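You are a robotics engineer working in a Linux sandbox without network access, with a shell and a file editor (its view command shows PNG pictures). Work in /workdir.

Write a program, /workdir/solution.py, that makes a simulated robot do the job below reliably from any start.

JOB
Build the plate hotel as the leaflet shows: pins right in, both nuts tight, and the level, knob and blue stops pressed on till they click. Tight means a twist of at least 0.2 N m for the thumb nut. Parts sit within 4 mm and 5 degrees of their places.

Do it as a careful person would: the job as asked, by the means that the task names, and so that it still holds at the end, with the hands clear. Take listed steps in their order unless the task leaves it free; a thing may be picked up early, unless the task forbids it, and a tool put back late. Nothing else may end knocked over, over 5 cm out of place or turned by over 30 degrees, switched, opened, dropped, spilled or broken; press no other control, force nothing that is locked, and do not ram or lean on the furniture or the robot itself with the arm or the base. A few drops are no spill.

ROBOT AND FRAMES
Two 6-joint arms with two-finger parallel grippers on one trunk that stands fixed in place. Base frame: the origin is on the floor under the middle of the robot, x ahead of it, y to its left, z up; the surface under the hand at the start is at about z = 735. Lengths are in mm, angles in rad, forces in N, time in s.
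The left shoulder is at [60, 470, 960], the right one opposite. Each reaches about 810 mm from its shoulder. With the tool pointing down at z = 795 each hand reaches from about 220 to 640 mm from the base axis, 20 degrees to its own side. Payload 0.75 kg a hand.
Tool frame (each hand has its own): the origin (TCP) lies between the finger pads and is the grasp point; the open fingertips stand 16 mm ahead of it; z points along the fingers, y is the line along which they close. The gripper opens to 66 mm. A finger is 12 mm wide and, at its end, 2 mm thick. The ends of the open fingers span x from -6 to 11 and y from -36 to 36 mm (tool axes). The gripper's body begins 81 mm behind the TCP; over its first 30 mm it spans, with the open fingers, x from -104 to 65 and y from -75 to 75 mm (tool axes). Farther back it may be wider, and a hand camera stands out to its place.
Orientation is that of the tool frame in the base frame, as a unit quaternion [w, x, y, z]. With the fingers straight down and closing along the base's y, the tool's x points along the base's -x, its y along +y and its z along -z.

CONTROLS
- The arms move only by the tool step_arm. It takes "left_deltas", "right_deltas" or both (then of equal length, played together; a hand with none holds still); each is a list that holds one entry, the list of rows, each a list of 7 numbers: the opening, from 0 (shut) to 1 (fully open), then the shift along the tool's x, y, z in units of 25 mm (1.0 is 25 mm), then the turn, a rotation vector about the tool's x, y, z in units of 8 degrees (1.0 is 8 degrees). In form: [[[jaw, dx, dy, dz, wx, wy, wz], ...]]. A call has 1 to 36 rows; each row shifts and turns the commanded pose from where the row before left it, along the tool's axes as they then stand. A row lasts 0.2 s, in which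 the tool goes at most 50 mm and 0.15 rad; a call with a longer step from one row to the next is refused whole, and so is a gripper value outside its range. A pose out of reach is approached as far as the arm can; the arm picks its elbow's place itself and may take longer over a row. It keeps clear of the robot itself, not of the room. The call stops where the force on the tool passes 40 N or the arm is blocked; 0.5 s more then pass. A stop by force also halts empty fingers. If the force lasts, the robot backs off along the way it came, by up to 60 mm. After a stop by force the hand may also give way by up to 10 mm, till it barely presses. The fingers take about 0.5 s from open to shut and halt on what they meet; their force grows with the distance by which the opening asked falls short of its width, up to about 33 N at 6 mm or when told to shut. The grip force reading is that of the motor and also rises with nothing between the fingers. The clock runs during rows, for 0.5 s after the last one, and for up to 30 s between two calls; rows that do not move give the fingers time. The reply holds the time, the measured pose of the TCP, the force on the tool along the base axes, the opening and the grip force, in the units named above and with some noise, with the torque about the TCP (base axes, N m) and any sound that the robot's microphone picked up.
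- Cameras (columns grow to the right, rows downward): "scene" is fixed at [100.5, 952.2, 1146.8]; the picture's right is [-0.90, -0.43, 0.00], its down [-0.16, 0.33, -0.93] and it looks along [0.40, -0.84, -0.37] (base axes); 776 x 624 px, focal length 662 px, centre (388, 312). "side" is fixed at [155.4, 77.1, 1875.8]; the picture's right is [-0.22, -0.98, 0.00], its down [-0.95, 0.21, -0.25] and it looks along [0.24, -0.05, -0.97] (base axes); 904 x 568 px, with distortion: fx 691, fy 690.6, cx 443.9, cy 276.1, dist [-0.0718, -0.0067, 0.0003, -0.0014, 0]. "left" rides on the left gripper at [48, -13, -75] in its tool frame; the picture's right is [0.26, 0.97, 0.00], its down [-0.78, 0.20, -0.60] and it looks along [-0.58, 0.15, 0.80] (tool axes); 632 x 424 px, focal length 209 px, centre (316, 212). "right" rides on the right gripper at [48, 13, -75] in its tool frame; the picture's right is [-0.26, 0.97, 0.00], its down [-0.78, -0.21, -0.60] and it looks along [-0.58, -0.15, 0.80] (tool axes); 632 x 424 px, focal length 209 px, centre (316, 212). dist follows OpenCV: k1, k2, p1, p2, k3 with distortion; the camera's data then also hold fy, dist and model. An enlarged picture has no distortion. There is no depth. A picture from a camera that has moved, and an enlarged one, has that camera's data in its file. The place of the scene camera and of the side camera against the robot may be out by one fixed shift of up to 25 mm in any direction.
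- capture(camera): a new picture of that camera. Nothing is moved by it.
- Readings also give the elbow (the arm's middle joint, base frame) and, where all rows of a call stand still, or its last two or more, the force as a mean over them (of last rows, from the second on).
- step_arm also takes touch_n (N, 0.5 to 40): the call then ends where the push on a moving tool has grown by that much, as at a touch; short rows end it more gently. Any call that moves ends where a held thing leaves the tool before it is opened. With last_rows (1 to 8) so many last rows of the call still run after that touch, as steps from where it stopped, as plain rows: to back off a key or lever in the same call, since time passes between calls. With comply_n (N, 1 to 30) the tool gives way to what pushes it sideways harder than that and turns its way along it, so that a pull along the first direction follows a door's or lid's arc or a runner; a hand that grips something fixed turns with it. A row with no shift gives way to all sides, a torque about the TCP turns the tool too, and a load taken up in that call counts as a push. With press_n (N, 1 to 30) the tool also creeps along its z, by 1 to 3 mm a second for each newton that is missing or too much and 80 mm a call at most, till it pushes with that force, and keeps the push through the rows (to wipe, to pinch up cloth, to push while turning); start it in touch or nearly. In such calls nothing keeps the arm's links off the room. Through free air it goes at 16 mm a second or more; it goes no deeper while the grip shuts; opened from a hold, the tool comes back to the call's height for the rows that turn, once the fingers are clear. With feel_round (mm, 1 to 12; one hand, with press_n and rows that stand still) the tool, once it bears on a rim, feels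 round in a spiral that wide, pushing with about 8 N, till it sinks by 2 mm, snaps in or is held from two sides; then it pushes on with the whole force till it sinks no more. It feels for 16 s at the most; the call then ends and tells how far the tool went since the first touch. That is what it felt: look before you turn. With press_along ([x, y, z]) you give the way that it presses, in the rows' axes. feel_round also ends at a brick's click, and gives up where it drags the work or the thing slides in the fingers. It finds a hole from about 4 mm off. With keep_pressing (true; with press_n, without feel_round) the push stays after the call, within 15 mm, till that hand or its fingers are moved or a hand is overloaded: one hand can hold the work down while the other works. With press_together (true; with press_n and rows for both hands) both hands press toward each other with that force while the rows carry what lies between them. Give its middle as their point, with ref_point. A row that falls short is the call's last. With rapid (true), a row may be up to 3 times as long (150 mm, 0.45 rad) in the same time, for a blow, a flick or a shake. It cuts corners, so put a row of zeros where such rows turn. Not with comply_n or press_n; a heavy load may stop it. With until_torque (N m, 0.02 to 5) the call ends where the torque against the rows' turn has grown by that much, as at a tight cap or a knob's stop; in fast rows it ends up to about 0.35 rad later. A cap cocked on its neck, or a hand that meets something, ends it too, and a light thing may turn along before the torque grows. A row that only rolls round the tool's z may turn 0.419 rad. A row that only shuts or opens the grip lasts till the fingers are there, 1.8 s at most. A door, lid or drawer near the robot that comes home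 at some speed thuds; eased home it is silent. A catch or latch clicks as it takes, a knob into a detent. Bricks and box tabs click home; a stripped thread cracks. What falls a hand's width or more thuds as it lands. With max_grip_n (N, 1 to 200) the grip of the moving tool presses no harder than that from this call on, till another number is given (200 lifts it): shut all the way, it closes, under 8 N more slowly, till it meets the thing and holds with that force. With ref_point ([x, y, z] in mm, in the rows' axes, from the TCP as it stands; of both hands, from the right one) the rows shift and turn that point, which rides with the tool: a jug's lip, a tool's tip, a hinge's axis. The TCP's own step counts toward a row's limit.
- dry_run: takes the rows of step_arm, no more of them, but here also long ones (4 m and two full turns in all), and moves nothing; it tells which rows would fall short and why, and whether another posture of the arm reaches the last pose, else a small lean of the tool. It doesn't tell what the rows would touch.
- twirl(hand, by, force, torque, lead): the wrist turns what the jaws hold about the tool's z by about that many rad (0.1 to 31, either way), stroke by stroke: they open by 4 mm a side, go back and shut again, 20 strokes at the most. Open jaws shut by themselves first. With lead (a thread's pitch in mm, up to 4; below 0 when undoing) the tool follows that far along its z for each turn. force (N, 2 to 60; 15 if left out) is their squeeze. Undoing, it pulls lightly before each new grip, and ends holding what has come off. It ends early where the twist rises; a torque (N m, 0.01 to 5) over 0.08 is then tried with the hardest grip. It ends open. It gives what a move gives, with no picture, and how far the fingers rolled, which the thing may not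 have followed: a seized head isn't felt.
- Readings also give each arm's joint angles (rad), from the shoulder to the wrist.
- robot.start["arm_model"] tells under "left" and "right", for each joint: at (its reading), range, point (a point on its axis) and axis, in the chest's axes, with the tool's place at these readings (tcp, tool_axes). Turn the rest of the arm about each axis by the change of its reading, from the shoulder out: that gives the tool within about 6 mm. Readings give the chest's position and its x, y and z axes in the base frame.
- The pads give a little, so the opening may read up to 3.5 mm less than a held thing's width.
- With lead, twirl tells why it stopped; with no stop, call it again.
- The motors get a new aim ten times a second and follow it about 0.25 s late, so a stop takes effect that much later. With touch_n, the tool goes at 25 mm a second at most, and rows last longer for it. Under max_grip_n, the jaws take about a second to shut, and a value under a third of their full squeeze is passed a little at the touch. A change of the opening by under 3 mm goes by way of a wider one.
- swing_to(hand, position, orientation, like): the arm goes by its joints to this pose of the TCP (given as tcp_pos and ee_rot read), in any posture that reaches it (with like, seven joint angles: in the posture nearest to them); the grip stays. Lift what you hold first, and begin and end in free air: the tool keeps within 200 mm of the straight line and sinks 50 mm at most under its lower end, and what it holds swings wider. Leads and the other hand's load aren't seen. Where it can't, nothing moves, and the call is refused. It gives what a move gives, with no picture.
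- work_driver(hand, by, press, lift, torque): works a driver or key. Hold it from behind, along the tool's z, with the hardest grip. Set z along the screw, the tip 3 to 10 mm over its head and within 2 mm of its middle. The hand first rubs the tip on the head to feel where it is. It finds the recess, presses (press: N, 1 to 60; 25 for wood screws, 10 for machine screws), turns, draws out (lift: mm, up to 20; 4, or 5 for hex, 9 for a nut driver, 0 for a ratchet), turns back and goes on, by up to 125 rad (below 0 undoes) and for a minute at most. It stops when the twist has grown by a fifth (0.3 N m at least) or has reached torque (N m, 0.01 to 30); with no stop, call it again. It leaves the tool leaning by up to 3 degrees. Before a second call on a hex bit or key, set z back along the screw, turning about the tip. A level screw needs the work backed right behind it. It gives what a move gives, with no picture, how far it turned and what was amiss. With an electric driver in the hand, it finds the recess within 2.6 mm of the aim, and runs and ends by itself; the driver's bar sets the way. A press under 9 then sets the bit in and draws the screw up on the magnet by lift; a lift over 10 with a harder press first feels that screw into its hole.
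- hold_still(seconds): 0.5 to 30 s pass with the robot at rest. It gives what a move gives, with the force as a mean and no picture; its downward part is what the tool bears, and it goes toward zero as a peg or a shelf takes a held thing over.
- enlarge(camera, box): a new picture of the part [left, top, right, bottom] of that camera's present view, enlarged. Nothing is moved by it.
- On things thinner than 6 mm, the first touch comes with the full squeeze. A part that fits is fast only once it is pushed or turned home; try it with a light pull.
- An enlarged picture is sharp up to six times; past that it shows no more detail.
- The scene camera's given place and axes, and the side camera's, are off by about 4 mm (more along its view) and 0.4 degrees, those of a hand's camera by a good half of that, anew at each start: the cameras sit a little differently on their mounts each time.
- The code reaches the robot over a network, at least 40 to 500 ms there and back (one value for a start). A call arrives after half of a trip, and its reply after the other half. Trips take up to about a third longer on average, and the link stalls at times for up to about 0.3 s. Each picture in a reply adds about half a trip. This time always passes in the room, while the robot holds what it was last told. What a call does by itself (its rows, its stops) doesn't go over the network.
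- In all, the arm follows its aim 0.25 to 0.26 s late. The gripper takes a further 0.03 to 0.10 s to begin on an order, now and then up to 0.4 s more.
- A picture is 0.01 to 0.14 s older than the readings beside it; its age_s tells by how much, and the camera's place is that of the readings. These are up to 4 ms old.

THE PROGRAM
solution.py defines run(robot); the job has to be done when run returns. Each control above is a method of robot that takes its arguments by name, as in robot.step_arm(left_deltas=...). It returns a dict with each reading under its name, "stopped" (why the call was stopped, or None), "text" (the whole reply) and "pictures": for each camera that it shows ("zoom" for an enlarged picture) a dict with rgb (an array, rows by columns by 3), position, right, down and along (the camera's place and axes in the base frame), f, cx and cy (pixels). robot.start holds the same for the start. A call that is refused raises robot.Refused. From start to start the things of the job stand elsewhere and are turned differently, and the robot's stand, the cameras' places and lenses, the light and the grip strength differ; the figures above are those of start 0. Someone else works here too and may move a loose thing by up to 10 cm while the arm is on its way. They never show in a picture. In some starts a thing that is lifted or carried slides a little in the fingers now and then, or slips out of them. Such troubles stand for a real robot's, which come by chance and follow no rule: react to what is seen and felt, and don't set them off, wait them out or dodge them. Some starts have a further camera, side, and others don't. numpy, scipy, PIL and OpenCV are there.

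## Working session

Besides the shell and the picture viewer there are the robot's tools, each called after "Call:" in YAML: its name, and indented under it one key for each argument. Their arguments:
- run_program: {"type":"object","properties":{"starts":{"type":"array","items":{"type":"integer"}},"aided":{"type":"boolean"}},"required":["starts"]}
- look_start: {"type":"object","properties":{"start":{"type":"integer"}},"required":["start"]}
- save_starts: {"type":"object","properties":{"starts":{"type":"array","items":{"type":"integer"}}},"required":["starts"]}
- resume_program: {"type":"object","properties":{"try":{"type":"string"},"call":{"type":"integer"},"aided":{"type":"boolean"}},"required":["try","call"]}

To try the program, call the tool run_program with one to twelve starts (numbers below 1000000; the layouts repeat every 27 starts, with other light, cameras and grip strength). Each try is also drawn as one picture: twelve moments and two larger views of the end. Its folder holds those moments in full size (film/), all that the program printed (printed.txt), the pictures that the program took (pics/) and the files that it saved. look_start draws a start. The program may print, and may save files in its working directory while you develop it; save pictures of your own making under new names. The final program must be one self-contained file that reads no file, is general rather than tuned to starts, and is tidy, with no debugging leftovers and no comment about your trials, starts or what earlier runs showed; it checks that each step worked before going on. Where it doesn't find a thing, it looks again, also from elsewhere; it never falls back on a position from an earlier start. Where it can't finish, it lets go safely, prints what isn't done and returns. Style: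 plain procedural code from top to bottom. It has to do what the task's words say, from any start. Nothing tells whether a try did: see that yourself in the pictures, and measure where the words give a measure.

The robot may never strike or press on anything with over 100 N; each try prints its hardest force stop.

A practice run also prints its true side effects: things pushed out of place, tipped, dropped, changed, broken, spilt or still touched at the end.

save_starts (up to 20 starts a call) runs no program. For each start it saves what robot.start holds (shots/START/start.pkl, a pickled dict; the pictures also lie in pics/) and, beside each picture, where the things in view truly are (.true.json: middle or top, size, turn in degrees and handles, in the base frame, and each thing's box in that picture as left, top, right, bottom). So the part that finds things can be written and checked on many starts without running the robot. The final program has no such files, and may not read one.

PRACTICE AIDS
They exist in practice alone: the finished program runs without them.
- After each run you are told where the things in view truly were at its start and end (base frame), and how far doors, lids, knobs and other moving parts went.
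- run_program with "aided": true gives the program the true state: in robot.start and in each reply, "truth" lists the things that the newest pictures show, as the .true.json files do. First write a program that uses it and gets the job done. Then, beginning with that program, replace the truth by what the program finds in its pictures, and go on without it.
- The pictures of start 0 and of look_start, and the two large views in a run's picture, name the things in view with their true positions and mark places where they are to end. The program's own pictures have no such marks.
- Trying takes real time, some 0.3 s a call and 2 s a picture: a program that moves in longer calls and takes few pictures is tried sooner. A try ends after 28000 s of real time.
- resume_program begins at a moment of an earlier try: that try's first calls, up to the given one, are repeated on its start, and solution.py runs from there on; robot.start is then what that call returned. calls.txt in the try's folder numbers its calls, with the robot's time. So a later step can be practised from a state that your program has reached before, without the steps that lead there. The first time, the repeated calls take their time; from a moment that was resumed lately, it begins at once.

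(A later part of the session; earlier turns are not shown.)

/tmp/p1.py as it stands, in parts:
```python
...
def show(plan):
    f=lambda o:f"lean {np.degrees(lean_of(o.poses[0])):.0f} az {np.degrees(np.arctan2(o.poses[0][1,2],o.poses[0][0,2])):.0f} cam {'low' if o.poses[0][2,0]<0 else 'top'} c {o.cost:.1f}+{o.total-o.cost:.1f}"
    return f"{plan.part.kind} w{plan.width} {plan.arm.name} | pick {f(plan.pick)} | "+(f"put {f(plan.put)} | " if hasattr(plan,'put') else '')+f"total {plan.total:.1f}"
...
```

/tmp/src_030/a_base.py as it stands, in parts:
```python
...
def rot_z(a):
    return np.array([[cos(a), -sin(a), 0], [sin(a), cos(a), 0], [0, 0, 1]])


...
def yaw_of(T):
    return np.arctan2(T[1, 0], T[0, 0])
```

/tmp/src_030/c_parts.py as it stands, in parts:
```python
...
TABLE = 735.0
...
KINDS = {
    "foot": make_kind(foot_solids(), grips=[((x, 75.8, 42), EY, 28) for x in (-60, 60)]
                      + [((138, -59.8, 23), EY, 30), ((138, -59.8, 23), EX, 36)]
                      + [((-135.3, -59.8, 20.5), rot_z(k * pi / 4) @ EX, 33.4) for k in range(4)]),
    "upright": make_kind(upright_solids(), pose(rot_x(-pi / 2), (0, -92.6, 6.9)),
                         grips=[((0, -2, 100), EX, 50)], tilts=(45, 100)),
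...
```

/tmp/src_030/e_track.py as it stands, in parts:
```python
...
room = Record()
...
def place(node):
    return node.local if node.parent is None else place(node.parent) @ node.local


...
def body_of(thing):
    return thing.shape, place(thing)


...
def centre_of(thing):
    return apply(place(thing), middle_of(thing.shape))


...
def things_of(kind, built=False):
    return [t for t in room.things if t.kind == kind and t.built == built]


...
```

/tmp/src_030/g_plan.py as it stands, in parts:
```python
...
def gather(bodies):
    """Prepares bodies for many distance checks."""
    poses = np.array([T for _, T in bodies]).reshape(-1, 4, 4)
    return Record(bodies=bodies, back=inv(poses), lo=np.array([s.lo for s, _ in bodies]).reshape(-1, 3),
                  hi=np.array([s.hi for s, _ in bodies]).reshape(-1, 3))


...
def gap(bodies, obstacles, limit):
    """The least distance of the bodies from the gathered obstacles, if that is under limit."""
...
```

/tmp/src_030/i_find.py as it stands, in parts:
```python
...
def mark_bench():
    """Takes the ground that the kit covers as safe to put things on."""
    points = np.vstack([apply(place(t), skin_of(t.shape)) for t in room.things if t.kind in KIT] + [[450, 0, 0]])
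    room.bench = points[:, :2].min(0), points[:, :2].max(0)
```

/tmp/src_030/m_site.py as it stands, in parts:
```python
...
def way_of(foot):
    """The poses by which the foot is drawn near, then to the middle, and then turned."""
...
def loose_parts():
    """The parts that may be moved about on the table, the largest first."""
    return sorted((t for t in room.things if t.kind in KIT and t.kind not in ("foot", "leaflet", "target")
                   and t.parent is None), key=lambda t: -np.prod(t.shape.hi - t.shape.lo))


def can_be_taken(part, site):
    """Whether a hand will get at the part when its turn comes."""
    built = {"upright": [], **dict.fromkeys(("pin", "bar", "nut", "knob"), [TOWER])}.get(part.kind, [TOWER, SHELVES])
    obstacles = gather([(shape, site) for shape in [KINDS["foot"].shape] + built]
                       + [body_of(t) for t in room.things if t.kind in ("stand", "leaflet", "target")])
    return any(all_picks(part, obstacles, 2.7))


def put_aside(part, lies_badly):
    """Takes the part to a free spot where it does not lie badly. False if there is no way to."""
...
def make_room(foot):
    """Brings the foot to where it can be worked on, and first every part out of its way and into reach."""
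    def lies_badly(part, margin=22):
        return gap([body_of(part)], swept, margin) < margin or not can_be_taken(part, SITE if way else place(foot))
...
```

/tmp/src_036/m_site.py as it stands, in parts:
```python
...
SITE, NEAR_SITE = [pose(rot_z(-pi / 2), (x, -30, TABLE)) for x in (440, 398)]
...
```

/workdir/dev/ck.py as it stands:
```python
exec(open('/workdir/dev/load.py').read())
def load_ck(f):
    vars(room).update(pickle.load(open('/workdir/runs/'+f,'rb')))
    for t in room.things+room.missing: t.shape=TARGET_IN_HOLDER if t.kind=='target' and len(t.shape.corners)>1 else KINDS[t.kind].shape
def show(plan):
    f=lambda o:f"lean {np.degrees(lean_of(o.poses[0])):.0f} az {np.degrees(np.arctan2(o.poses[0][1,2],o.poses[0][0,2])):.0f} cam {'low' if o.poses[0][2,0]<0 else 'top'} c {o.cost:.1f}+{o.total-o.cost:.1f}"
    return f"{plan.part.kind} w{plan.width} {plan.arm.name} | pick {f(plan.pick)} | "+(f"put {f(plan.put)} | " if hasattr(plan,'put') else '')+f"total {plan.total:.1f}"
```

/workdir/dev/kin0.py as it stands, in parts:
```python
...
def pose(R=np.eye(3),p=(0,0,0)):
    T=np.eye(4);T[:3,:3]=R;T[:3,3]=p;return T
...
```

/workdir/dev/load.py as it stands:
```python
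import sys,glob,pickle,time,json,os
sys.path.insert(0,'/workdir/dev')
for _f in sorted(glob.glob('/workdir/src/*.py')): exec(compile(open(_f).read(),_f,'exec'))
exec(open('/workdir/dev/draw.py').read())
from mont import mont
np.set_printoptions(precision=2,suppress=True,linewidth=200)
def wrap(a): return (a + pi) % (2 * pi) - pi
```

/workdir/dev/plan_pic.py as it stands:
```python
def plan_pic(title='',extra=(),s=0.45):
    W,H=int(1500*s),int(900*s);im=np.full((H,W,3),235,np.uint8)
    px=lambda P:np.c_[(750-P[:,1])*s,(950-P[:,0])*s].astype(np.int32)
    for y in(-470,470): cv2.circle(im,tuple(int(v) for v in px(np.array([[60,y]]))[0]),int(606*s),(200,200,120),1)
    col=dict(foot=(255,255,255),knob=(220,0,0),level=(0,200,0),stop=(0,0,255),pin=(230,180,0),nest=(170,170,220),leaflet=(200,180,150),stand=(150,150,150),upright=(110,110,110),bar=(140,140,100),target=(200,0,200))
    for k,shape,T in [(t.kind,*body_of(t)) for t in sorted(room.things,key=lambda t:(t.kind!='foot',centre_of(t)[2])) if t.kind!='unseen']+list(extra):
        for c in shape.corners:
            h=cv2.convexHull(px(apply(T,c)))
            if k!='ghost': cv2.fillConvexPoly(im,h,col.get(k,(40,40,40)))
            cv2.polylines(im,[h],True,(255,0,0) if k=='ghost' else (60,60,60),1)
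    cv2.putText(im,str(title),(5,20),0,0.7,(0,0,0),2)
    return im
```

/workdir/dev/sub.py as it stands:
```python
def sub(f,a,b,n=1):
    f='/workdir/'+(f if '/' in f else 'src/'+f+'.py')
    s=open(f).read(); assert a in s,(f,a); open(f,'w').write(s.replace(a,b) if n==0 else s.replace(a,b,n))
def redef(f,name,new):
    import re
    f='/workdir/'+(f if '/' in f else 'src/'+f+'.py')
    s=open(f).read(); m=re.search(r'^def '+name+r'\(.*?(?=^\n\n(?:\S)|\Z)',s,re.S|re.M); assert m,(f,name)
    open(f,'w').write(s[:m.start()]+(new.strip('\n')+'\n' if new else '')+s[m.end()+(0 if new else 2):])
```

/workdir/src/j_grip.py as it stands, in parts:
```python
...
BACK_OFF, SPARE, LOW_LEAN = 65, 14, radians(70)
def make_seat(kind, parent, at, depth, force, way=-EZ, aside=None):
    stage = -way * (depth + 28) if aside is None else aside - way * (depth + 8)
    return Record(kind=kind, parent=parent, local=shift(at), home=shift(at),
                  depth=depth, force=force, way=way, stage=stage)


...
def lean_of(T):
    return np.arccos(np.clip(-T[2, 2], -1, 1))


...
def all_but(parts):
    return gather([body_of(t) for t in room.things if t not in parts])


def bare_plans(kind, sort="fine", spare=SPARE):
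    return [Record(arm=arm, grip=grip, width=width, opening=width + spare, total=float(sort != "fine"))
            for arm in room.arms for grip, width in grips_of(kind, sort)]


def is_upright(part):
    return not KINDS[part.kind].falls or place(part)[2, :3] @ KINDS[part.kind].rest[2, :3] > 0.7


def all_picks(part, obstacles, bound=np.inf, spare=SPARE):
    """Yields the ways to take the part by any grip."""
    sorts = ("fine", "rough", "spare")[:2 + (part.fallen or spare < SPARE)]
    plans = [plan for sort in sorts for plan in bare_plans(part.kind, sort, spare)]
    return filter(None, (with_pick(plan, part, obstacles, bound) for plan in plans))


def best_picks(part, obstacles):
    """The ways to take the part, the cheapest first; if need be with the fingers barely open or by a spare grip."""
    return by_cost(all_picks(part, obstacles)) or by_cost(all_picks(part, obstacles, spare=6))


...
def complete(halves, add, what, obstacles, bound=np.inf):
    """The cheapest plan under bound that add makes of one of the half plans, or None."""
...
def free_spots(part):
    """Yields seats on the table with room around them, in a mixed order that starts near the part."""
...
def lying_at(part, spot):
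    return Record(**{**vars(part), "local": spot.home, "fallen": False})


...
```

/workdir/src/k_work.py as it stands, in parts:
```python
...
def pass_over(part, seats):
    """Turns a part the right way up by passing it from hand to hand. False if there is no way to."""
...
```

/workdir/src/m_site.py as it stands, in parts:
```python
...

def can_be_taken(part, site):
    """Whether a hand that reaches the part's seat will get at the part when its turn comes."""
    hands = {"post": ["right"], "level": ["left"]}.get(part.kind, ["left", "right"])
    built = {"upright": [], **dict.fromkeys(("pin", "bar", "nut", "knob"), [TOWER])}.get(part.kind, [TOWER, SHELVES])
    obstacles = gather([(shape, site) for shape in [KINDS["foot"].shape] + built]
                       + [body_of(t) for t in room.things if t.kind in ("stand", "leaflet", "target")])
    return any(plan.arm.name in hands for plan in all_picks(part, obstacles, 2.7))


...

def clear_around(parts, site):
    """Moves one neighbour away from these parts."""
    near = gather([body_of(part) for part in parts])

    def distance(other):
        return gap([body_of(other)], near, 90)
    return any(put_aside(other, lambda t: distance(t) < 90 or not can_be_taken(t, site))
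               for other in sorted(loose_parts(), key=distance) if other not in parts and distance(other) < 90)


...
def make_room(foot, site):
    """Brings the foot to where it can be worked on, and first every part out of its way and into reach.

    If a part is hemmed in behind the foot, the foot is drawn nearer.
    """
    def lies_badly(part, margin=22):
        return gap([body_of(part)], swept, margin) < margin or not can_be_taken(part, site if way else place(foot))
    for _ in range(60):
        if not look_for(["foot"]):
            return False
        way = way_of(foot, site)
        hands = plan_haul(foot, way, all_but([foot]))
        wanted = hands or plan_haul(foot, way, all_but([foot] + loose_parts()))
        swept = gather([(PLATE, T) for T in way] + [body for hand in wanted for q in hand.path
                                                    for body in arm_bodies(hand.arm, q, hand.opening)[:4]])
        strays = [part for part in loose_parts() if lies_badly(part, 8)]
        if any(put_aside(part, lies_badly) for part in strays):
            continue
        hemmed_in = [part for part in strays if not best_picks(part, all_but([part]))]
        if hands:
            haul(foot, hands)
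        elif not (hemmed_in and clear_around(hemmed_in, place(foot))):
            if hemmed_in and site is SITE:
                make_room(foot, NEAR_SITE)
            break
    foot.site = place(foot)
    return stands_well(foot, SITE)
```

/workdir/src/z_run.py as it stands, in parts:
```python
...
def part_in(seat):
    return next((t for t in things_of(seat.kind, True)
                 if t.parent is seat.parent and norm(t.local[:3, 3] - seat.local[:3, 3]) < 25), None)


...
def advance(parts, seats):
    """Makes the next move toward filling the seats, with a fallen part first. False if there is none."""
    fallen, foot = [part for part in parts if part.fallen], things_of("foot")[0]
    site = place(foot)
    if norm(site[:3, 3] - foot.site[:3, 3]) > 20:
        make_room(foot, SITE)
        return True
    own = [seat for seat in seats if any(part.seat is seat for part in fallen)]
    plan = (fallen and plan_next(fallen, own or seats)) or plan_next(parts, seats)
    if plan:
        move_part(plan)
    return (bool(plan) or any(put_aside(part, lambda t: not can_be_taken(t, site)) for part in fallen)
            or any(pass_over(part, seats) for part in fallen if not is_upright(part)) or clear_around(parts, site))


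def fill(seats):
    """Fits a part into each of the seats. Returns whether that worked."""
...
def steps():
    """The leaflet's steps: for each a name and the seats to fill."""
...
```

```bash
cd /workdir && cat dev/t_plan.py; cat dev/allplan.sh; for r in 031_start28 036_start55 044_start109; do grep -E 'SURVEY|post' runs/$r/log.txt | head -8 | cut -c1-400; done
```

```text
exec(open('dev/t_find.py').read().split("if __name__")[0]);exec(open('dev/plan_pic.py').read())
PARK=np.array([-0.25, -0.6, 1.9, 0, 1.3, 0])
def world(s,foot=None):
    st=pickle.load(open(f'shots/{s}/start.pkl','rb'));set_up(Record(start=st))
    for a in room.arms: set_joints(a,PARK)
    for t in truths(s):
        k=names[t['name']];c=t['centre'];R=rot_z(radians(t['yaw']))
        m=[u for u in room.missing if u.kind==k]
        if not m: continue
        T=pose(R,(c[0],c[1],TABLE))@KINDS[k].rest;m[0].local=T
        m[0].local=shift(*(np.array(c)-centre_of(m[0]))[:2],0)@T
        room.missing.remove(m[0]);room.things.append(m[0])
    extra=pickle.load(open('data/extra.pkl','rb')).get(int(s)%27)
    if extra is None:
        y=0
        extra=[('leaflet',pose(rot_z(-pi/2),(690,290,TABLE))@KINDS['leaflet'].rest)]
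        for k,p in(('knob',(560,400)),('level',(560,480)),('stop',(660,-250)),('stop',(640,-340)),('stop',(600,250)),('stop',(600,200))):
            for d in np.random.RandomState(1).normal(0,30,(50,2)):
                T=shift(*(p+d),TABLE)
                if gap([(KINDS[k].shape,T)],gather([body_of(t) for t in room.things]+[(KINDS[a].shape,b) for a,b in extra]),35)>=35: extra.append((k,T));break
    for k,T in extra:
        m=[u for u in room.missing if u.kind==k]
        if m and all(norm(T[:2,3]-place(t)[:2,3])>20 for t in things_of(k)): m[0].local=T;room.missing.remove(m[0]);room.things.append(m[0])
    if foot is not None: things_of('foot')[0].local=foot
    mark_bench()
def show(plan):
    a=plan.arm;f=lambda o:f"lean {np.degrees(lean_of(o.poses[0])):.0f} az {np.degrees(np.arctan2(o.poses[0][1,2],o.poses[0][0,2])):.0f} cam {'low' if o.poses[0][2,0]<0 else 'top'} c {o.cost:.1f}+{o.total-o.cost:.1f}"
    return f"{plan.part.kind} w{plan.width} {a.name} | pick {f(plan.pick)} | put {f(plan.put)} | total {plan.total:.1f}"
log=[];ims=[];VERB=0
def press_in_again(p): pass
def look_for(k): return True
def is_done(p): return True
def move_part(plan):
    part,seat=plan.part,plan.seat
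    if VERB: print(seat_pose(seat)[:3,3].round(),show(plan))
    if seat.parent is None: log.append(part.kind[:4]+'>')
    if plan.total>4: log.append(f'{part.kind}:{plan.total:.1f}')
    assert part in room.things;part.parent,part.local,part.built,part.shape=seat.parent,seat.local,seat.parent is not None,KINDS[part.kind].shape
def haul(foot,hands):
    n=min(len(h.path) for h in hands)-2;foot.local=way_of(foot,sys._getframe(1).f_locals['site'])[n-1];foot.local=pose(SITE[:3,:3],foot.local[:3,3]) if n==len(sys._getframe(1).f_locals['way']) else foot.local;log.append(f'haul{n}/{norm(hands[0].point-hands[1].point):.0f}')
def sim(s,foot=None):
    world(s,foot);F=things_of('foot')[0];log.clear();t=time.process_time();head=f'{s} {place(F)[:2,3].round()} {np.degrees(yaw_of(place(F))):.0f}'
    if not make_room(F,SITE): log.append('ROOM FAIL')
    log.append('|');ims.append(plan_pic(s))
    for name,seats in steps():
        if not fill(seats):
            for seat in [x for x in seats if not part_in(x)]:
                k=seat.kind
                if things_of(k):
                    part=things_of(k)[0];log.append(f'{k}:FAIL@{centre_of(part)[:2].round()},{np.degrees(yaw_of(place(part))):.0f}')
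                    part.parent,part.local,part.built=seat.parent,seat.local,True
                else: log.append(k+':none')
    print(head,' '.join(log),f'{time.process_time()-t:.0f}s',flush=True)
if __name__=='__main__':
    VERB=int(sys.argv[1])
    for s in sys.argv[2:]: sim(s)
    mont(ims,f'v/p{sys.argv[2]}.png',cols=2,w=675)
cd /workdir
export OMP_NUM_THREADS=1
timeout 560 python dev/t_plan.py 0 $1 > /tmp/p1.txt 2>&1 &
timeout 560 python dev/t_plan.py 0 $2 > /tmp/p2.txt 2>&1; wait; cat /tmp/p1.txt /tmp/p2.txt
[4 6]   study missing ['nest', 'nest', 'nest', 'nest', 'bar', 'target', 'pin', 'pin', 'stop', 'stop', 'post', 'nut']
[7 15]   study missing ['nest', 'nest', 'target', 'stop', 'stop', 'post', 'nut']
[10 23]   study missing ['nest', 'nest', 'target', 'stop', 'post', 'nut']
[13 31]   study missing ['nest', 'nest', 'post']
[16 41]   study missing ['nest', 'nest', 'post']
[20 52]   study missing ['nest', 'nest', 'post']
[23 56]   study missing ['post']
[32 74]  SURVEY None
[4 6]   study missing ['nest', 'nest', 'nest', 'nest', 'bar', 'target', 'pin', 'pin', 'stop', 'stop', 'post', 'nut']
[7 25]   study missing ['nest', 'nest', 'target', 'stop', 'stop', 'post', 'nut']
[32 94]  SURVEY None
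[32 94]  PLAN ASIDE post@[582.  68.] left -> [243.  19. 735.] | pick lean 30 az -13 cam low c 0.2+0.0 | put lean 30 az -173 cam low c 0.0+0.0 | total 1.3
[36 134]     see post True moved [ 0.5  0.4 -0.3] 0.2 n 231 0.88/242/2 0.94/244/4 0.94/244/3
[43 142]    see post True moved [0.2 0.3 0.2] 0.6 n 213 0.92/217/3 0.92/218/3 0.90/219/1
[46 151]   see post True moved [ 0.1 -0.   0.1] 0.2 n 216 0.94/207/2 0.93/207/0 0.92/206/0
[55 162]    see post True moved [1.5 0.5 0.4] 0.9 n 231 0.80/214/1 0.88/219/7 0.88/222/6
[4 6]   study missing ['leaflet', 'nest', 'nest', 'nest', 'nest', 'bar', 'target', 'pin', 'pin', 'stop', 'stop', 'post', 'nut']
[7 19]   study missing ['leaflet', 'nest', 'nest', 'bar', 'target', 'stop', 'stop', 'post', 'nut']
[44 108]  SURVEY None
[44 108]  PLAN ASIDE post@[580.  69.] left -> [243.  19. 735.] | pick lean 30 az -12 cam low c 0.2+0.0 | put lean 30 az -173 cam low c 0.0+0.0 | total 1.3
[48 148]     see post True moved [-0.  -0.  -0.3] 0.2 n 231 0.94/243/3 0.92/238/3 0.94/242/3
[56 159]    see post True moved [0.1 0.1 0.6] 0.6 n 219 0.90/218/3 0.89/217/1 0.90/220/1
[59 168]   see post True moved [0.1 0.  0.1] 0.2 n 219 0.94/208/1 0.93/209/1 0.93/209/0
[68 181]    see post True moved [ 1.3  0.7 -0.2] 0.1 n 231 0.91/232/0 0.91/232/0 0.91/232/0
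```

```bash
cd /workdir && python - <<'E'
exec(open('/workdir/dev/sub.py').read())
sub('m_site','''def can_be_taken(part, site):
    """Whether a hand that reaches the part's seat will get at the part when its turn comes."""
''','''def can_be_taken(part, site, by_any_hand=False):
    """Whether a hand that reaches the part's seat, or else any hand, will get at the part when its turn comes."""
''')
sub('m_site','''    return any(plan.arm.name in hands for plan in all_picks(part, obstacles, 2.7))''','''    return any(by_any_hand or plan.arm.name in hands for plan in all_picks(part, obstacles, 2.7))''')
sub('m_site','''    def lies_badly(part, margin=22):
        return gap([body_of(part)], swept, margin) < margin or not can_be_taken(part, site if way else place(foot))
''','''    def lies_badly(part, margin=22, for_any_hand=False):
        return (gap([body_of(part)], swept, margin) < margin
                or not can_be_taken(part, site if way else place(foot), for_any_hand))

    def must_go(part, margin=22):
        return lies_badly(part, margin, True)
''')
sub('m_site','''        if any(put_aside(part, lies_badly) for part in strays):
            continue
''','''        if (any(put_aside(part, lies_badly) for part in strays)
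                or any(put_aside(part, must_go) for part in strays if must_go(part, 8))):
            continue
''')
E
cat > dev/t_mc.py <<'E'
"""kinematic sim from survey checkpoints: python dev/t_mc.py seconds seed0 run..."""
exec(open('/workdir/dev/ck.py').read())
import re,glob,time,sys
log=[]
def press_in_again(p): pass
def look_for(k): return True
def is_done(p): return True
def move_part(plan):
    part,seat=plan.part,plan.seat
    if seat.parent is None: log.append(part.kind[:4]+'>'+str(seat.local[:2,3].round()))
    if plan.total>4: log.append(f'{part.kind}:{plan.total:.1f}')
    part.parent,part.local,part.built,part.shape=seat.parent,seat.local,seat.parent is not None,KINDS[part.kind].shape
def haul(foot,hands):
    n=min(len(h.path) for h in hands)-2;foot.local=way_of(foot,sys._getframe(1).f_locals['site'])[n-1];foot.local=pose(SITE[:3,:3],foot.local[:3,3]) if n==len(sys._getframe(1).f_locals['way']) else foot.local;log.append(f'haul{n}')
def sim(run,seed):
    f=sorted(glob.glob(f'/workdir/runs/{run}/ck_*.pkl'),key=lambda f:int(re.findall(r'ck_(\d+)',f)[0]))[0]
    load_ck(f.split('runs/')[1])
    for t in things_of('unseen'): room.things.remove(t)
    for t in room.things:
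        for k,v in dict(seat=None,home=None,fallen=False).items(): vars(t).setdefault(k,v)
    mark_bench();room.chance=np.random.RandomState(seed);room.letdowns=[]
    F=things_of('foot')[0];log.clear();t=time.process_time();head=f'{run} s{seed} {place(F)[:2,3].round()} {np.degrees(yaw_of(place(F))):.0f}'
    if not make_room(F,SITE): log.append('ROOM FAIL')
    log.append(f'|{time.process_time()-t:.0f}s')
    for name,seats in steps():
        if not fill(seats):
            for seat in [x for x in seats if not part_in(x)]:
                k=seat.kind
                if things_of(k):
                    part=things_of(k)[0];log.append(f'{k}:FAIL@{centre_of(part)[:2].round()},{np.degrees(yaw_of(place(part))):.0f}')
                    part.parent,part.local,part.built=seat.parent,seat.local,True
                else: log.append(k+':none')
    print(head,' '.join(log),f'{time.process_time()-t:.0f}s',flush=True)
T0=time.time();seed=int(sys.argv[2])
for run in itertools.cycle(sys.argv[3:]):
    if time.time()-T0>float(sys.argv[1]): break
    sim(run,seed);seed+=1
E
export OMP_NUM_THREADS=1
(timeout 330 python dev/t_mc.py 150 0 x163 > /tmp/m1.txt 2>&1 &
timeout 330 python dev/t_mc.py 150 100 x163 > /tmp/m2.txt 2>&1; wait); cat /tmp/m1.txt /tmp/m2.txt
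```

```text
x163 s0 [402.  17.] -91 post>[572.  81.] post>[ 251. -173.] |64s pin>[425. 331.] pin>[ 430. -458.] bar>[507. 264.] nest>[307. 309.] nest>[ 324. -321.] post>[ 242. -191.] 76s
x163 s1 [402.  17.] -91 post>[563. 246.] |86s pin>[ 400. -322.] pin>[470. 461.] bar>[ 432. -318.] nest>[319. 285.] nest>[ 399. -255.] post:FAIL@[563. 246.],175 102s
x163 s100 [402.  17.] -91 post>[535. 213.] post>[273.  16.] |69s pin>[480. 455.] bar>[540. 279.] post>[ 469. -218.] pin>[ 440. -361.] nest>[363. 328.] nest>[ 341. -260.] 80s
x163 s101 [402.  17.] -91 post>[550.  69.] |63s pin>[ 455. -201.] pin>[543. 525.] bar>[412. 407.] nest>[323. 254.] nest>[ 348. -297.] post:FAIL@[550.  69.],86 80s
```

```bash
cd /workdir && python - <<'E'
exec(open('/workdir/dev/sub.py').read())
sub('m_site','''def clear_around(parts, site):''','''def make_handy(part):
    """Takes a part that allows only awkward grips to a spot where it allows an easy one."""
    obstacles = all_but([part])

    def is_awkward(lying):
        return not any(all_picks(lying, obstacles, 0.05))
    return is_awkward(part) and put_aside(part, is_awkward)


def clear_around(parts, site):''')
sub('z_run','''            or any(pass_over(part, seats) for part in fallen if not is_upright(part)) or clear_around(parts, site))''',
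'''            or any(pass_over(part, seats) for part in fallen if not is_upright(part)) or clear_around(parts, site)
            or any(make_handy(part) for part in parts if part in loose_parts()))''')
E
grep CHECKPOINT runs/051_start134/log.txt | tail -5
cat > /tmp/p4.py <<'E'
exec(open('/workdir/dev/t_mc.py').read().split('T0=time')[0])
rs=np.random.RandomState(int(sys.argv[1]));T0=time.time();kind=sys.argv[3]
while time.time()-T0<float(sys.argv[4]):
    load_ck(sys.argv[2]);room.chance=rs
    for t in room.things:
        for k,v in dict(seat=None,home=None,fallen=False).items(): vars(t).setdefault(k,v)
    part=things_of(kind)[0];s=1 if kind=='post' else -1
    part.local=pose(rot_z(rs.uniform(-pi,pi)),(rs.uniform(250,650),s*rs.uniform(60,550),TABLE))
    if gap([body_of(part)],all_but([part]),15)<15 or not can_be_taken(part,place(things_of('foot')[0]),True): continue
    head=f'{centre_of(part)[:2].round()} {np.degrees(yaw_of(place(part))):.0f}';log.clear();t=time.time()
    seats=next(ss for n,ss in steps() if n==kind)
    print(kind,head,fill(seats),' '.join(log),round(time.time()-t),flush=True)
E
export OMP_NUM_THREADS=1
(timeout 150 python /tmp/p4.py 1 051_start134/ck_893.pkl post 60 > /tmp/m1.txt 2>&1 &
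timeout 150 python /tmp/p4.py 2 051_start134/ck_923.pkl level 60 > /tmp/m2.txt 2>&1; wait); cat /tmp/m1.txt /tmp/m2.txt
```

```text
[946 1576]  CHECKPOINT 946 stop
[976 1621]  CHECKPOINT 976 stop
[976 1621]  CHECKPOINT 976 stop
[976 1621]  CHECKPOINT 976 pass
[977 1630]  CHECKPOINT 977 end
post [329. 452.] -129 True post>[236.  80.] 4
post [257. 312.] 41 True post>[221.  53.] 2
post [553. 452.] -17 True post>[230.  59.] 2
post [253. 350.] -123 True post>[250. 192.] 2
post [265. 424.] 178 True post>[219. 133.] 2
post [599. 422.] 141 True post>[249.  57.] 6
post [250. 300.] -72 True post>[238. 198.] 2
post [372. 499.] -147 True post>[225. 202.] 2
post [262. 489.] -152 True post>[230. 101.] 2
post [268. 369.] -43 True post>[223.  70.] 3
post [325. 227.] 75 True post>[239. 142.] 2
post [282. 541.] 159 True post>[253. 116.] 3
post [511. 310.] 137 True post>[222.  -3.] 3
post [570. 268.] -104 True post>[253. 108.] 3
post [377. 519.] -58 True post>[226. 188.] 2
post [285. 415.] 86 True post>[263. 127.] 2
post [597. 432.] 145 True post>[260. 131.] 5
post [492. 416.] 125 True post>[252. 183.] 3
post [537. 494.] -6 True post>[269. 153.] 3
post [525. 345.] -76 True post>[225. 115.] 1
post [296. 400.] 148 True post>[271. 229.] 2
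post [533. 271.] -24 True post>[252.  84.] 6
level [ 260. -329.] -23 False  11
level [ 354. -371.] 80 False  10
level [ 295. -307.] -117 False  12
level [ 254. -161.] 93 False leve>[ 268. -185.] 35
```

```bash
cd /workdir && grep -E 'CHECKPOINT' runs/051_start134/log.txt | tail -22 | tr '\n' ';'; echo; grep -E 'CHECKPOINT' runs/047_start129/log.txt | tail -12| tr '\n' ';'; echo; for r in runs/05[12]_* runs/04[567]_*; do [ -f $r/log.txt ] && echo -n "$r $(grep -E 'CHECKPOINT [0-9]+ (post|level)' $r/log.txt | awk '{print $4,$5}' | tr '\n' ' ') ; "; done
```

```text
[361 550]  CHECKPOINT 361 nut;[414 610]   CHECKPOINT 414 screw;[502 838]  CHECKPOINT 502 nut;[532 875]   CHECKPOINT 532 screw;[639 1137]  CHECKPOINT 639 knob;[668 1178]   CHECKPOINT 668 again;[683 1198]   CHECKPOINT 683 again;[699 1222]  CHECKPOINT 699 nest;[729 1262]  CHECKPOINT 729 nest;[759 1310]  CHECKPOINT 759 stop;[790 1352]  CHECKPOINT 790 stop;[819 1397]  CHECKPOINT 819 nest;[840 1424]  CHECKPOINT 840 nest;[869 1461]  CHECKPOINT 869 nest;[893 1500]  CHECKPOINT 893 nest;[923 1535]  CHECKPOINT 923 stop;[946 1576]  CHECKPOINT 946 stop;[946 1576]  CHECKPOINT 946 stop;[976 1621]  CHECKPOINT 976 stop;[976 1621]  CHECKPOINT 976 stop;[976 1621]  CHECKPOINT 976 pass;[977 1630]  CHECKPOINT 977 end;
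[695 1193]  CHECKPOINT 695 stop;[722 1228]  CHECKPOINT 722 stop;[751 1268]  CHECKPOINT 751 nest;[771 1297]  CHECKPOINT 771 nest;[809 1341]  CHECKPOINT 809 nest;[831 1376]  CHECKPOINT 831 nest;[859 1417]  CHECKPOINT 859 stop;[887 1459]  CHECKPOINT 887 stop;[917 1503]  CHECKPOINT 917 post;[958 1553]  CHECKPOINT 958 level;[1008 1615]  CHECKPOINT 1008 target;[1041 1661]  CHECKPOINT 1041 end;
runs/051_start134  ; runs/051_start135 1096 post 1127 level  ; runs/051_start137 1008 post 1040 level  ; runs/051_start139 1013 post 1034 post 1066 level  ; runs/051_start141 871 post 902 level  ; runs/052_start142 896 post 929 level  ; runs/052_start143 907 post 928 post 959 level  ; runs/052_start144 903 post 935 level  ; runs/052_start145 955 post 977 post 1008 level  ; runs/052_start146 1138 post 1170 level  ; runs/052_start147 929 post 961 level  ; runs/052_start149 991 post 1033 level  ; runs/045_start110 961 post 1014 level  ; runs/045_start111 908 post 940 level  ; runs/045_start112 882 post 903 post 932 level  ; runs/045_start113 868 post 899 level 908 level  ; runs/045_start114 871 post 901 level  ; runs/045_start115 841 post 872 level  ; runs/045_start116 920 post 941 post 972 level  ; runs/045_start117 850 post 879 level  ; runs/046_start118 923 post 953 level  ; runs/046_start119 1055 post 1086 level  ; runs/046_start120 1034 post 1064 level  ; runs/046_start121 887 post 920 level  ; runs/046_start122 942 post 973 level  ; runs/046_start123 1328 post 1352 post 1385 level  ; runs/046_start124 911 post 921 post 952 level  ; runs/046_start125 1011 post 1059 level  ; runs/047_start126 880 post 912 level  ; runs/047_start127 1086 post 1117 level  ; runs/047_start128 1124 post 1156 level  ; runs/047_start129 917 post 958 level  ; runs/047_start130 923 post 955 level  ; runs/047_start131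 861 post 893 level  ; runs/047_start132 823 post 852 level  ; runs/047_start133  ; 
```

```bash
cd /workdir && export OMP_NUM_THREADS=1
(timeout 150 python /tmp/p4.py 2 047_start129/ck_958.pkl level 70 > /tmp/m1.txt 2>&1 &
timeout 200 python dev/t_mc.py 10 1 x163 > /tmp/m2.txt 2>&1; wait); cat /tmp/m1.txt /tmp/m2.txt
```

```text
level [ 260. -329.] -23 False  8
level [ 354. -371.] 80 False  7
level [ 295. -307.] -117 False  9
level [ 254. -161.] 93 False leve>[ 317. -240.] 25
level [ 368. -482.] 1 False  7
level [ 369. -301.] -19 False  8
level [ 350. -486.] 7 False  7
x163 s1 [402.  17.] -91 post>[563. 246.] |76s pin>[ 400. -322.] pin>[470. 461.] bar>[ 432. -318.] nest>[319. 285.] nest>[ 399. -255.] post:FAIL@[563. 246.],175 91s
```

```bash
cd /workdir && cat > /tmp/p5.py <<'E'
exec(open('/workdir/dev/t_mc.py').read().split('T0=time')[0])
load_ck('047_start129/ck_917.pkl')
for t in room.things:
    for k,v in dict(seat=None,home=None,fallen=False).items(): vars(t).setdefault(k,v)
ck=pickle.load(open('/workdir/runs/x163/ck_32.pkl','rb'))
things_of('leaflet')[0].local=next(t for t in ck['things'] if t.kind=='leaflet').local
part=things_of('post')[0];part.local=pose(rot_z(radians(175)),(563,246,TABLE))
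obs=all_but([part]);picks=best_picks(part,obs)
for p in picks[::2][:8]: print(show(p))
n=m=k=0
for spot in itertools.islice(free_spots(part),300):
    p=complete(picks,with_put,spot,obs)
    if p:
        b=by_cost(all_picks(lying_at(part,spot),obs));print(spot.local[:2,3].round(),round(p.total,1),len(b),b and round(b[0].total,2),end='; ')
E
cat > /tmp/p6.py <<'E'
exec(open('/workdir/dev/t_mc.py').read().split('T0=time')[0])
_c=crowding
for L in (16,11,7):
    crowding=lambda p,o,ob,least=7:_c(p,o,ob,min(least,L))
    load_ck('047_start129/ck_958.pkl')
    for t in room.things:
        for k,v in dict(seat=None,home=None,fallen=False).items(): vars(t).setdefault(k,v)
    part=things_of('level')[0];part.local=pose(rot_z(0),(354,-371,TABLE));log.clear()
    seats=next(ss for n,ss in steps() if n=='level')
    print(L,fill(seats),log,room.bench,flush=True)
obs=all_but([part]);seats=[make_seat("level", things_of('foot')[0], (-135.3, -59.8, 14), 6, 20)]
for p in by_cost(with_put(plan, seat, obs) for plan in bare_plans('level') for seat in seats): print(p.arm.name,round(np.degrees(lean_of(p.put.poses[0]))),p.put.poses[0][:3,2].round(2),round(p.total,1))
print(KINDS['stand'].shape.lo,KINDS['stand'].shape.hi)
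E
export OMP_NUM_THREADS=1
(timeout 60 python /tmp/p5.py > /tmp/m1.txt 2>&1 &
timeout 60 python /tmp/p6.py > /tmp/m2.txt 2>&1; wait); cat /tmp/m1.txt /tmp/m2.txt; grep -n -A4 '"stand"' src/c_parts.py
```

```text
post w12.8 left | pick lean 0 az 0 cam top c 0.0+0.0 | total 0.0
post w24 left | pick lean 0 az 0 cam top c 0.0+0.0 | total 0.0
post w12.8 left | pick lean 8 az -5 cam low c 0.0+0.0 | total 0.0
post w24 left | pick lean 8 az -5 cam low c 0.0+0.0 | total 0.0
post w12.8 left | pick lean 15 az -5 cam low c 0.1+0.0 | total 0.1
post w24 left | pick lean 15 az -5 cam low c 0.1+0.0 | total 0.1
post w12.8 left | pick lean 22 az -5 cam low c 0.1+0.0 | total 0.1
post w12.8 left | pick lean 22 az -5 cam top c 0.1+0.0 | total 0.1
[542. 256.] 0.0 98 0.0; [562. 212.] 0.0 78 0.0; [554. 302.] 0.0 80 0.0; [568. 211.] 0.0 54 0.02; [585. 280.] 0.0 90 0.0; [495. 255.] 0.0 78 0.0; [561. 299.] 0.0 84 0.0; [573. 332.] 0.0 100 0.0; [470. 266.] 0.0 98 0.0; [559. 274.] 0.0 94 0.0; [530. 253.] 0.0 90 0.0; [492. 257.] 0.0 100 0.0; [533. 267.] 0.0 90 0.0; [591. 333.] 0.0 98 0.0; [423. 339.] 0.0 94 0.0; [422. 270.] 0.0 96 0.0; [598. 293.] 0.0 54 0.0; [508. 428.] 0.0 66 0.0; [587. 256.] 0.0 40 0.01; [527. 334.] 0.0 80 0.0; [583. 186.] 0.4 40 0.61; [550. 287.] 0.0 90 0.0; [561. 221.] 0.0 58 0.0; [576. 187.] 0.0 48 0.02; [530. 327.] 0.0 100 0.0; [500. 312.] 0.0 100 0.0; [345. 314.] 0.0 96 0.0; [274. 308.] 0.0 82 0.0; [576. 279.] 0.0 58 0.0; [271. 139.] 1.2 34 0.56; [552. 258.] 0.0 60 0.0; [466. 326.] 0.0 82 0.0; [560.  98.] 1.5 20 1.39; [264. 158.] 1.4 20 0.86; [594. 231.] 0.3 34 0.39; [512. 252.] 0.0 58 0.0; [537. 229.] 0.0 58 0.0; [456. 366.] 0.0 68 0.0; [493. 256.] 0.0 98 0.0; [498. 243.] 0.0 78 0.0; [491. 284.] 0.0 98 0.0; [557. 251.] 0.0 64 0.0; [549. 302.] 0.0 96 0.0; [421. 252.] 0.0 78 0.0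; [353. 377.] 0.0 88 0.0; [399. 333.] 0.0 94 0.0; [395. 219.] 0.0 96 0.0; [594. 325.] 0.0 100 0.0; [570. 172.] 0.0 70 0.02; [478. 262.] 0.0 92 0.0; [552. 197.] 0.0 72 0.0; [561. 125.] 2.0 16 1.84; [468. 242.] 0.0 72 0.0; [538. 272.] 0.0 90 0.0; [563. 385.] 0.0 100 0.0; [597. 374.] 0.0 48 0.01; [550. 335.] 0.0 98 0.0; [581. 198.] 0.0 54 0.01; [502. 254.] 0.0 96 0.0; [565. 171.] 0.5 30 0.54; [462. 314.] 0.0 100 0.0; [538. 264.] 0.0 54 0.0; [608. 469.] 0.0 48 0.01; [449. 329.] 0.0 100 0.0; [366. 318.] 0.0 94 0.0; [497. 293.] 0.0 96 0.0; [505. 444.] 0.0 100 0.0; [381. 386.] 0.0 84 0.0; [514. 313.] 0.0 90 0.0; [251. 423.] 0.2 64 0.01; [461. 443.] 0.0 90 0.0; [590. 148.] 1.2 24 1.14; [515. 295.] 0.0 98 0.0; [589. 260.] 0.0 86 0.0; [565. 221.] 0.0 100 0.0; [246. 423.] 0.2 74 0.16; [486. 290.] 0.0 88 0.0; [490. 260.] 0.0 84 0.0; [575. 183.] 0.0 18 0.01; [578. 290.] 0.0 86 0.0; [224. 177.] 0.1 36 0.05; [451. 274.] 0.0 98 0.0; [511. 303.] 0.0 98 0.0; [319. 265.] 0.0 94 0.0; [433. 357.] 0.0 94 0.0; [541. 350.] 0.0 98 0.0; [600. 345.] 0.1 92 0.01; [316. 313.] 0.0 80 0.0; [594. 406.] 0.0 78 0.01; [444. 311.] 0.0 84 0.0; [563. 302.] 0.0 98 0.0; [422. 262.] 0.0 94 0.0; [513. 451.] 0.0 90 0.0; [494. 288.] 0.0 60 0.0; [585. 282.] 0.0 90 0.0; [488. 290.] 0.0 92 0.0; [500. 319.] 0.0 100 0.0; [479. 442.] 0.0 86 0.0; [261. 379.] 0.0 84 0.03; [349. 459.] 0.0 84 0.0; [537. 263.] 0.0 92 0.0; [546. 149.] 0.6 58 0.35; [456. 349.] 0.0 98 0.0; [340. 403.] 0.0 100 0.0; [597. 350.] 0.0 100 0.0; [424. 310.] 0.0 98 0.0; [245. 326.] 0.0 76 0.02; [519. 330.] 0.0 100 0.0; [451. 321.] 0.0 76 0.0; [591. 163.] 1.3 10 1.35; [512. 298.] 0.0 96 0.0; [374. 270.] 0.0 70 0.0; [440. 225.] 0.0 72 0.0; [592. 374.] 0.0 100 0.0; [417. 227.] 0.0 92 0.01; [285. 248.] 0.0 78 0.0; [384. 449.] 0.0 78 0.0; [592. 451.] 0.0 96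 0.0; [583. 144.] 1.2 30 1.08; [522. 326.] 0.0 96 0.0; [426. 298.] 0.0 94 0.0; [402. 231.] 0.0 94 0.0; [351. 292.] 0.0 92 0.0; [587. 327.] 0.0 96 0.0; [419. 392.] 0.0 88 0.0; [579. 224.] 0.0 78 0.02; [575. 190.] 0.3 52 0.3; [518. 243.] 0.0 98 0.0; [559. 316.] 0.0 76 0.0; [366. 402.] 0.0 92 0.0; [564. 424.] 0.0 100 0.0; [485. 453.] 0.0 100 0.0; [414. 332.] 0.0 90 0.0; [552. 162.] 1.0 24 0.77; [430. 303.] 0.0 82 0.0; [569. 340.] 0.0 86 0.0; [414. 381.] 0.0 94 0.0; [345. 322.] 0.0 90 0.0; [526. 318.] 0.0 94 0.0; [543. 215.] 0.0 70 0.0; [381. 258.] 0.0 86 0.0; [441. 225.] 0.0 92 0.0; [527. 274.] 0.0 94 0.0; [585. 251.] 0.0 76 0.02; [339. 346.] 0.0 92 0.0; [356. 287.] 0.0 94 0.0; [576. 276.] 0.0 100 0.0; [507. 268.] 0.0 84 0.0; [423. 286.] 0.0 92 0.0; [337. 430.] 0.0 100 0.0; [239. 211.] 0.0 68 0.0; [361. 356.] 0.0 90 0.0; [402. 282.] 0.0 82 0.0; [243. 204.] 0.0 38 0.0; [449. 344.] 0.0 96 0.0; [530. 229.] 0.0 56 0.0; [389. 292.] 0.0 76 0.0; [489. 254.] 0.0 74 0.0; [432. 449.] 0.0 94 0.0; [587. 389.] 0.0 100 0.0; [575. 336.] 0.0 92 0.0; [574. 426.] 0.0 98 0.0; [462. 351.] 0.0 94 0.0; [437. 322.] 0.0 86 0.0; [446. 271.] 0.0 78 0.0; [387. 463.] 0.0 98 0.0; [305. 338.] 0.0 96 0.0; [568. 213.] 0.0 76 0.02; [254. 469.] 0.2 62 0.02; [273. 299.] 0.0 92 0.0; [598. 385.] 0.1 96 0.01; [545. 293.] 0.0 90 0.0; [592. 370.] 0.0 100 0.0; [350. 314.] 0.0 76 0.0; [447. 356.] 0.0 94 0.0; [418. 346.] 0.0 86 0.0; [427. 296.] 0.0 90 0.0; [276. 231.] 0.0 90 0.0; [510. 270.] 0.0 98 0.0; [391. 226.] 0.2 54 0.2; [366. 322.] 0.0 80 0.0; [309. 329.] 0.0 86 0.0; [381. 295.] 0.0 84 0.0; [243. 363.] 0.1 64 0.02; [480. 292.] 0.0 82 0.0; [512. 449.] 0.0 98 0.0; [539. 309.] 0.0 70 0.0; [590. 349.] 0.0 74 0.0; [582. 383.] 0.0 76 0.0; 16 False [] (array([ 179.98, -493.44]), array([818.39, 489.13]))
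11 False [] (array([ 179.98, -493.44]), array([818.39, 489.13]))
7 False [] (array([ 179.98, -493.44]), array([818.39, 489.13]))
left 52 [-0.2  -0.76 -0.61] 1.1
left 45 [-0.18 -0.68 -0.71] 1.1
left 37 [-0.15 -0.59 -0.8 ] 1.3
left 45 [-0.18 -0.68 -0.71] 1.4
left 30 [-0.12 -0.48 -0.87] 1.7
[-300. -690.  675.] [170. 690. 995.]
146:    "stand": make_kind([box(-300, 170, -690, 690, TABLE - 60, TABLE + 100, 1e3)]
147-                       + [lathe("z", (60, s * 470), [(95, TABLE + 100), (95, TABLE + 260)]) for s in BOTH]),
148-}
```

```bash
cd /workdir && cp keep/src_055/*.py src/ && python - <<'E'
exec(open('/workdir/dev/sub.py').read())
sub('j_grip','''def all_picks(part, obstacles, bound=np.inf, spare=SPARE):
    """Yields the ways to take the part by any grip."""
    sorts = ("fine", "rough", "spare")[:2 + (part.fallen or spare < SPARE)]
    plans = [plan for sort in sorts for plan in bare_plans(part.kind, sort, spare)]
''','''def all_picks(part, obstacles, bound=np.inf, spare=SPARE, hand=None):
    """Yields the ways to take the part by any grip, with either hand unless one is named."""
    sorts = ("fine", "rough", "spare")[:2 + (part.fallen or spare < SPARE)]
    plans = [plan for sort in sorts for plan in bare_plans(part.kind, sort, spare) if hand in (None, plan.arm.name)]
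''')
sub('m_site','''def can_be_taken(part, site):
    """Whether a hand that reaches the part's seat will get at the part when its turn comes."""
    hands = {"post": ["right"], "level": ["left"]}.get(part.kind, ["left", "right"])
''','''def in_reach(part, obstacles):
    """Whether a hand that reaches the part's seat gets at the part."""
    return any(all_picks(part, obstacles, 2.7, hand={"post": "right", "level": "left"}.get(part.kind)))


def can_be_taken(part, site):
    """Whether the part will be in reach when its turn comes."""
''')
sub('m_site','''    obstacles = gather([(shape, site) for shape in [KINDS["foot"].shape] + built]
                       + [body_of(t) for t in room.things if t.kind in ("stand", "leaflet", "target")])
    return any(plan.arm.name in hands for plan in all_picks(part, obstacles, 2.7))
''','''    return in_reach(part, gather([(shape, site) for shape in [KINDS["foot"].shape] + built]
                                 + [body_of(t) for t in room.things if t.kind in ("stand", "leaflet", "target")]))
''')
sub('m_site','''def clear_around(parts, site):''','''def bring_across(part):
    """Takes a part that is out of reach to where the proper hand can carry it on, as long as nothing is built."""
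    obstacles = all_but([part])
    return not in_reach(part, obstacles) and any(
        put_aside(part, lambda lying: not in_reach(lying, obstacles)) for _ in range(6))


def clear_around(parts, site):''')
sub('m_site','''        if any(put_aside(part, lies_badly) for part in strays):
            continue
        hemmed_in = [part for part in strays if not best_picks(part, all_but([part]))]
        if hands:
            haul(foot, hands)
        elif not (hemmed_in and clear_around(hemmed_in, place(foot))):''','''        if any(put_aside(part, lies_badly) for part in strays):
            continue
        hemmed_in = [part for part in strays if not best_picks(part, all_but([part]))]
        if hands:
            haul(foot, hands)
        elif not (any(map(bring_across, strays)) or (hemmed_in and clear_around(hemmed_in, place(foot)))):''')
E
sed -i 's/^    for name,seats in steps():/    for name,seats in (steps() if not os.environ.get("ROOM") else ()):/' dev/t_mc.py
sed -i "s/    log.append(f'|{time.process_time()-t:.0f}s')/    log.append(f'|{time.process_time()-t:.0f}s LEFT:{[p.kind for p in loose_parts() if not can_be_taken(p,place(F))]}')/" dev/t_mc.py
export OMP_NUM_THREADS=1
(ROOM=1 timeout 100 python dev/t_mc.py 70 0 x163 > /tmp/m1.txt 2>&1 &
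timeout 100 python dev/t_mc.py 60 100 x163 > /tmp/m2.txt 2>&1; wait); cat /tmp/m1.txt /tmp/m2.txt
```

```text
x163 s0 [402.  17.] -91 post>[560.  37.] post>[547. -75.] |14s LEFT:[] 14s
x163 s1 [402.  17.] -91 post>[571.   9.] post>[ 553. -220.] |12s LEFT:[] 12s
x163 s2 [402.  17.] -91 post>[542.  46.] post>[ 670. -156.] |12s LEFT:[] 12s
x163 s3 [402.  17.] -91 post>[547.  30.] post>[ 631. -134.] |12s LEFT:[] 12s
x163 s4 [402.  17.] -91 post>[273.  79.] |9s LEFT:[] 9s
x163 s5 [402.  17.] -91 post>[ 253. -158.] |9s LEFT:[] 10s
x163 s100 [402.  17.] -91 post>[543.  29.] post>[573. -96.] |11s LEFT:[] pin>[ 459. -371.] pin>[475. 547.] bar>[307. 368.] nest>[351. 355.] nest>[ 382. -265.] 22s
x163 s101 [402.  17.] -91 post>[543.   5.] post>[597. -82.] |12s LEFT:[] pin>[ 455. -201.] pin>[543. 525.] bar>[412. 407.] nest>[323. 254.] nest>[ 348. -297.] 22s
x163 s102 [402.  17.] -91 post>[570.  23.] post>[575. -71.] |12s LEFT:[] pin>[ 441. -210.] pin>[440. 363.] bar>[411. 317.] nest>[347. 348.] nest>[ 316. -289.] 23s
```

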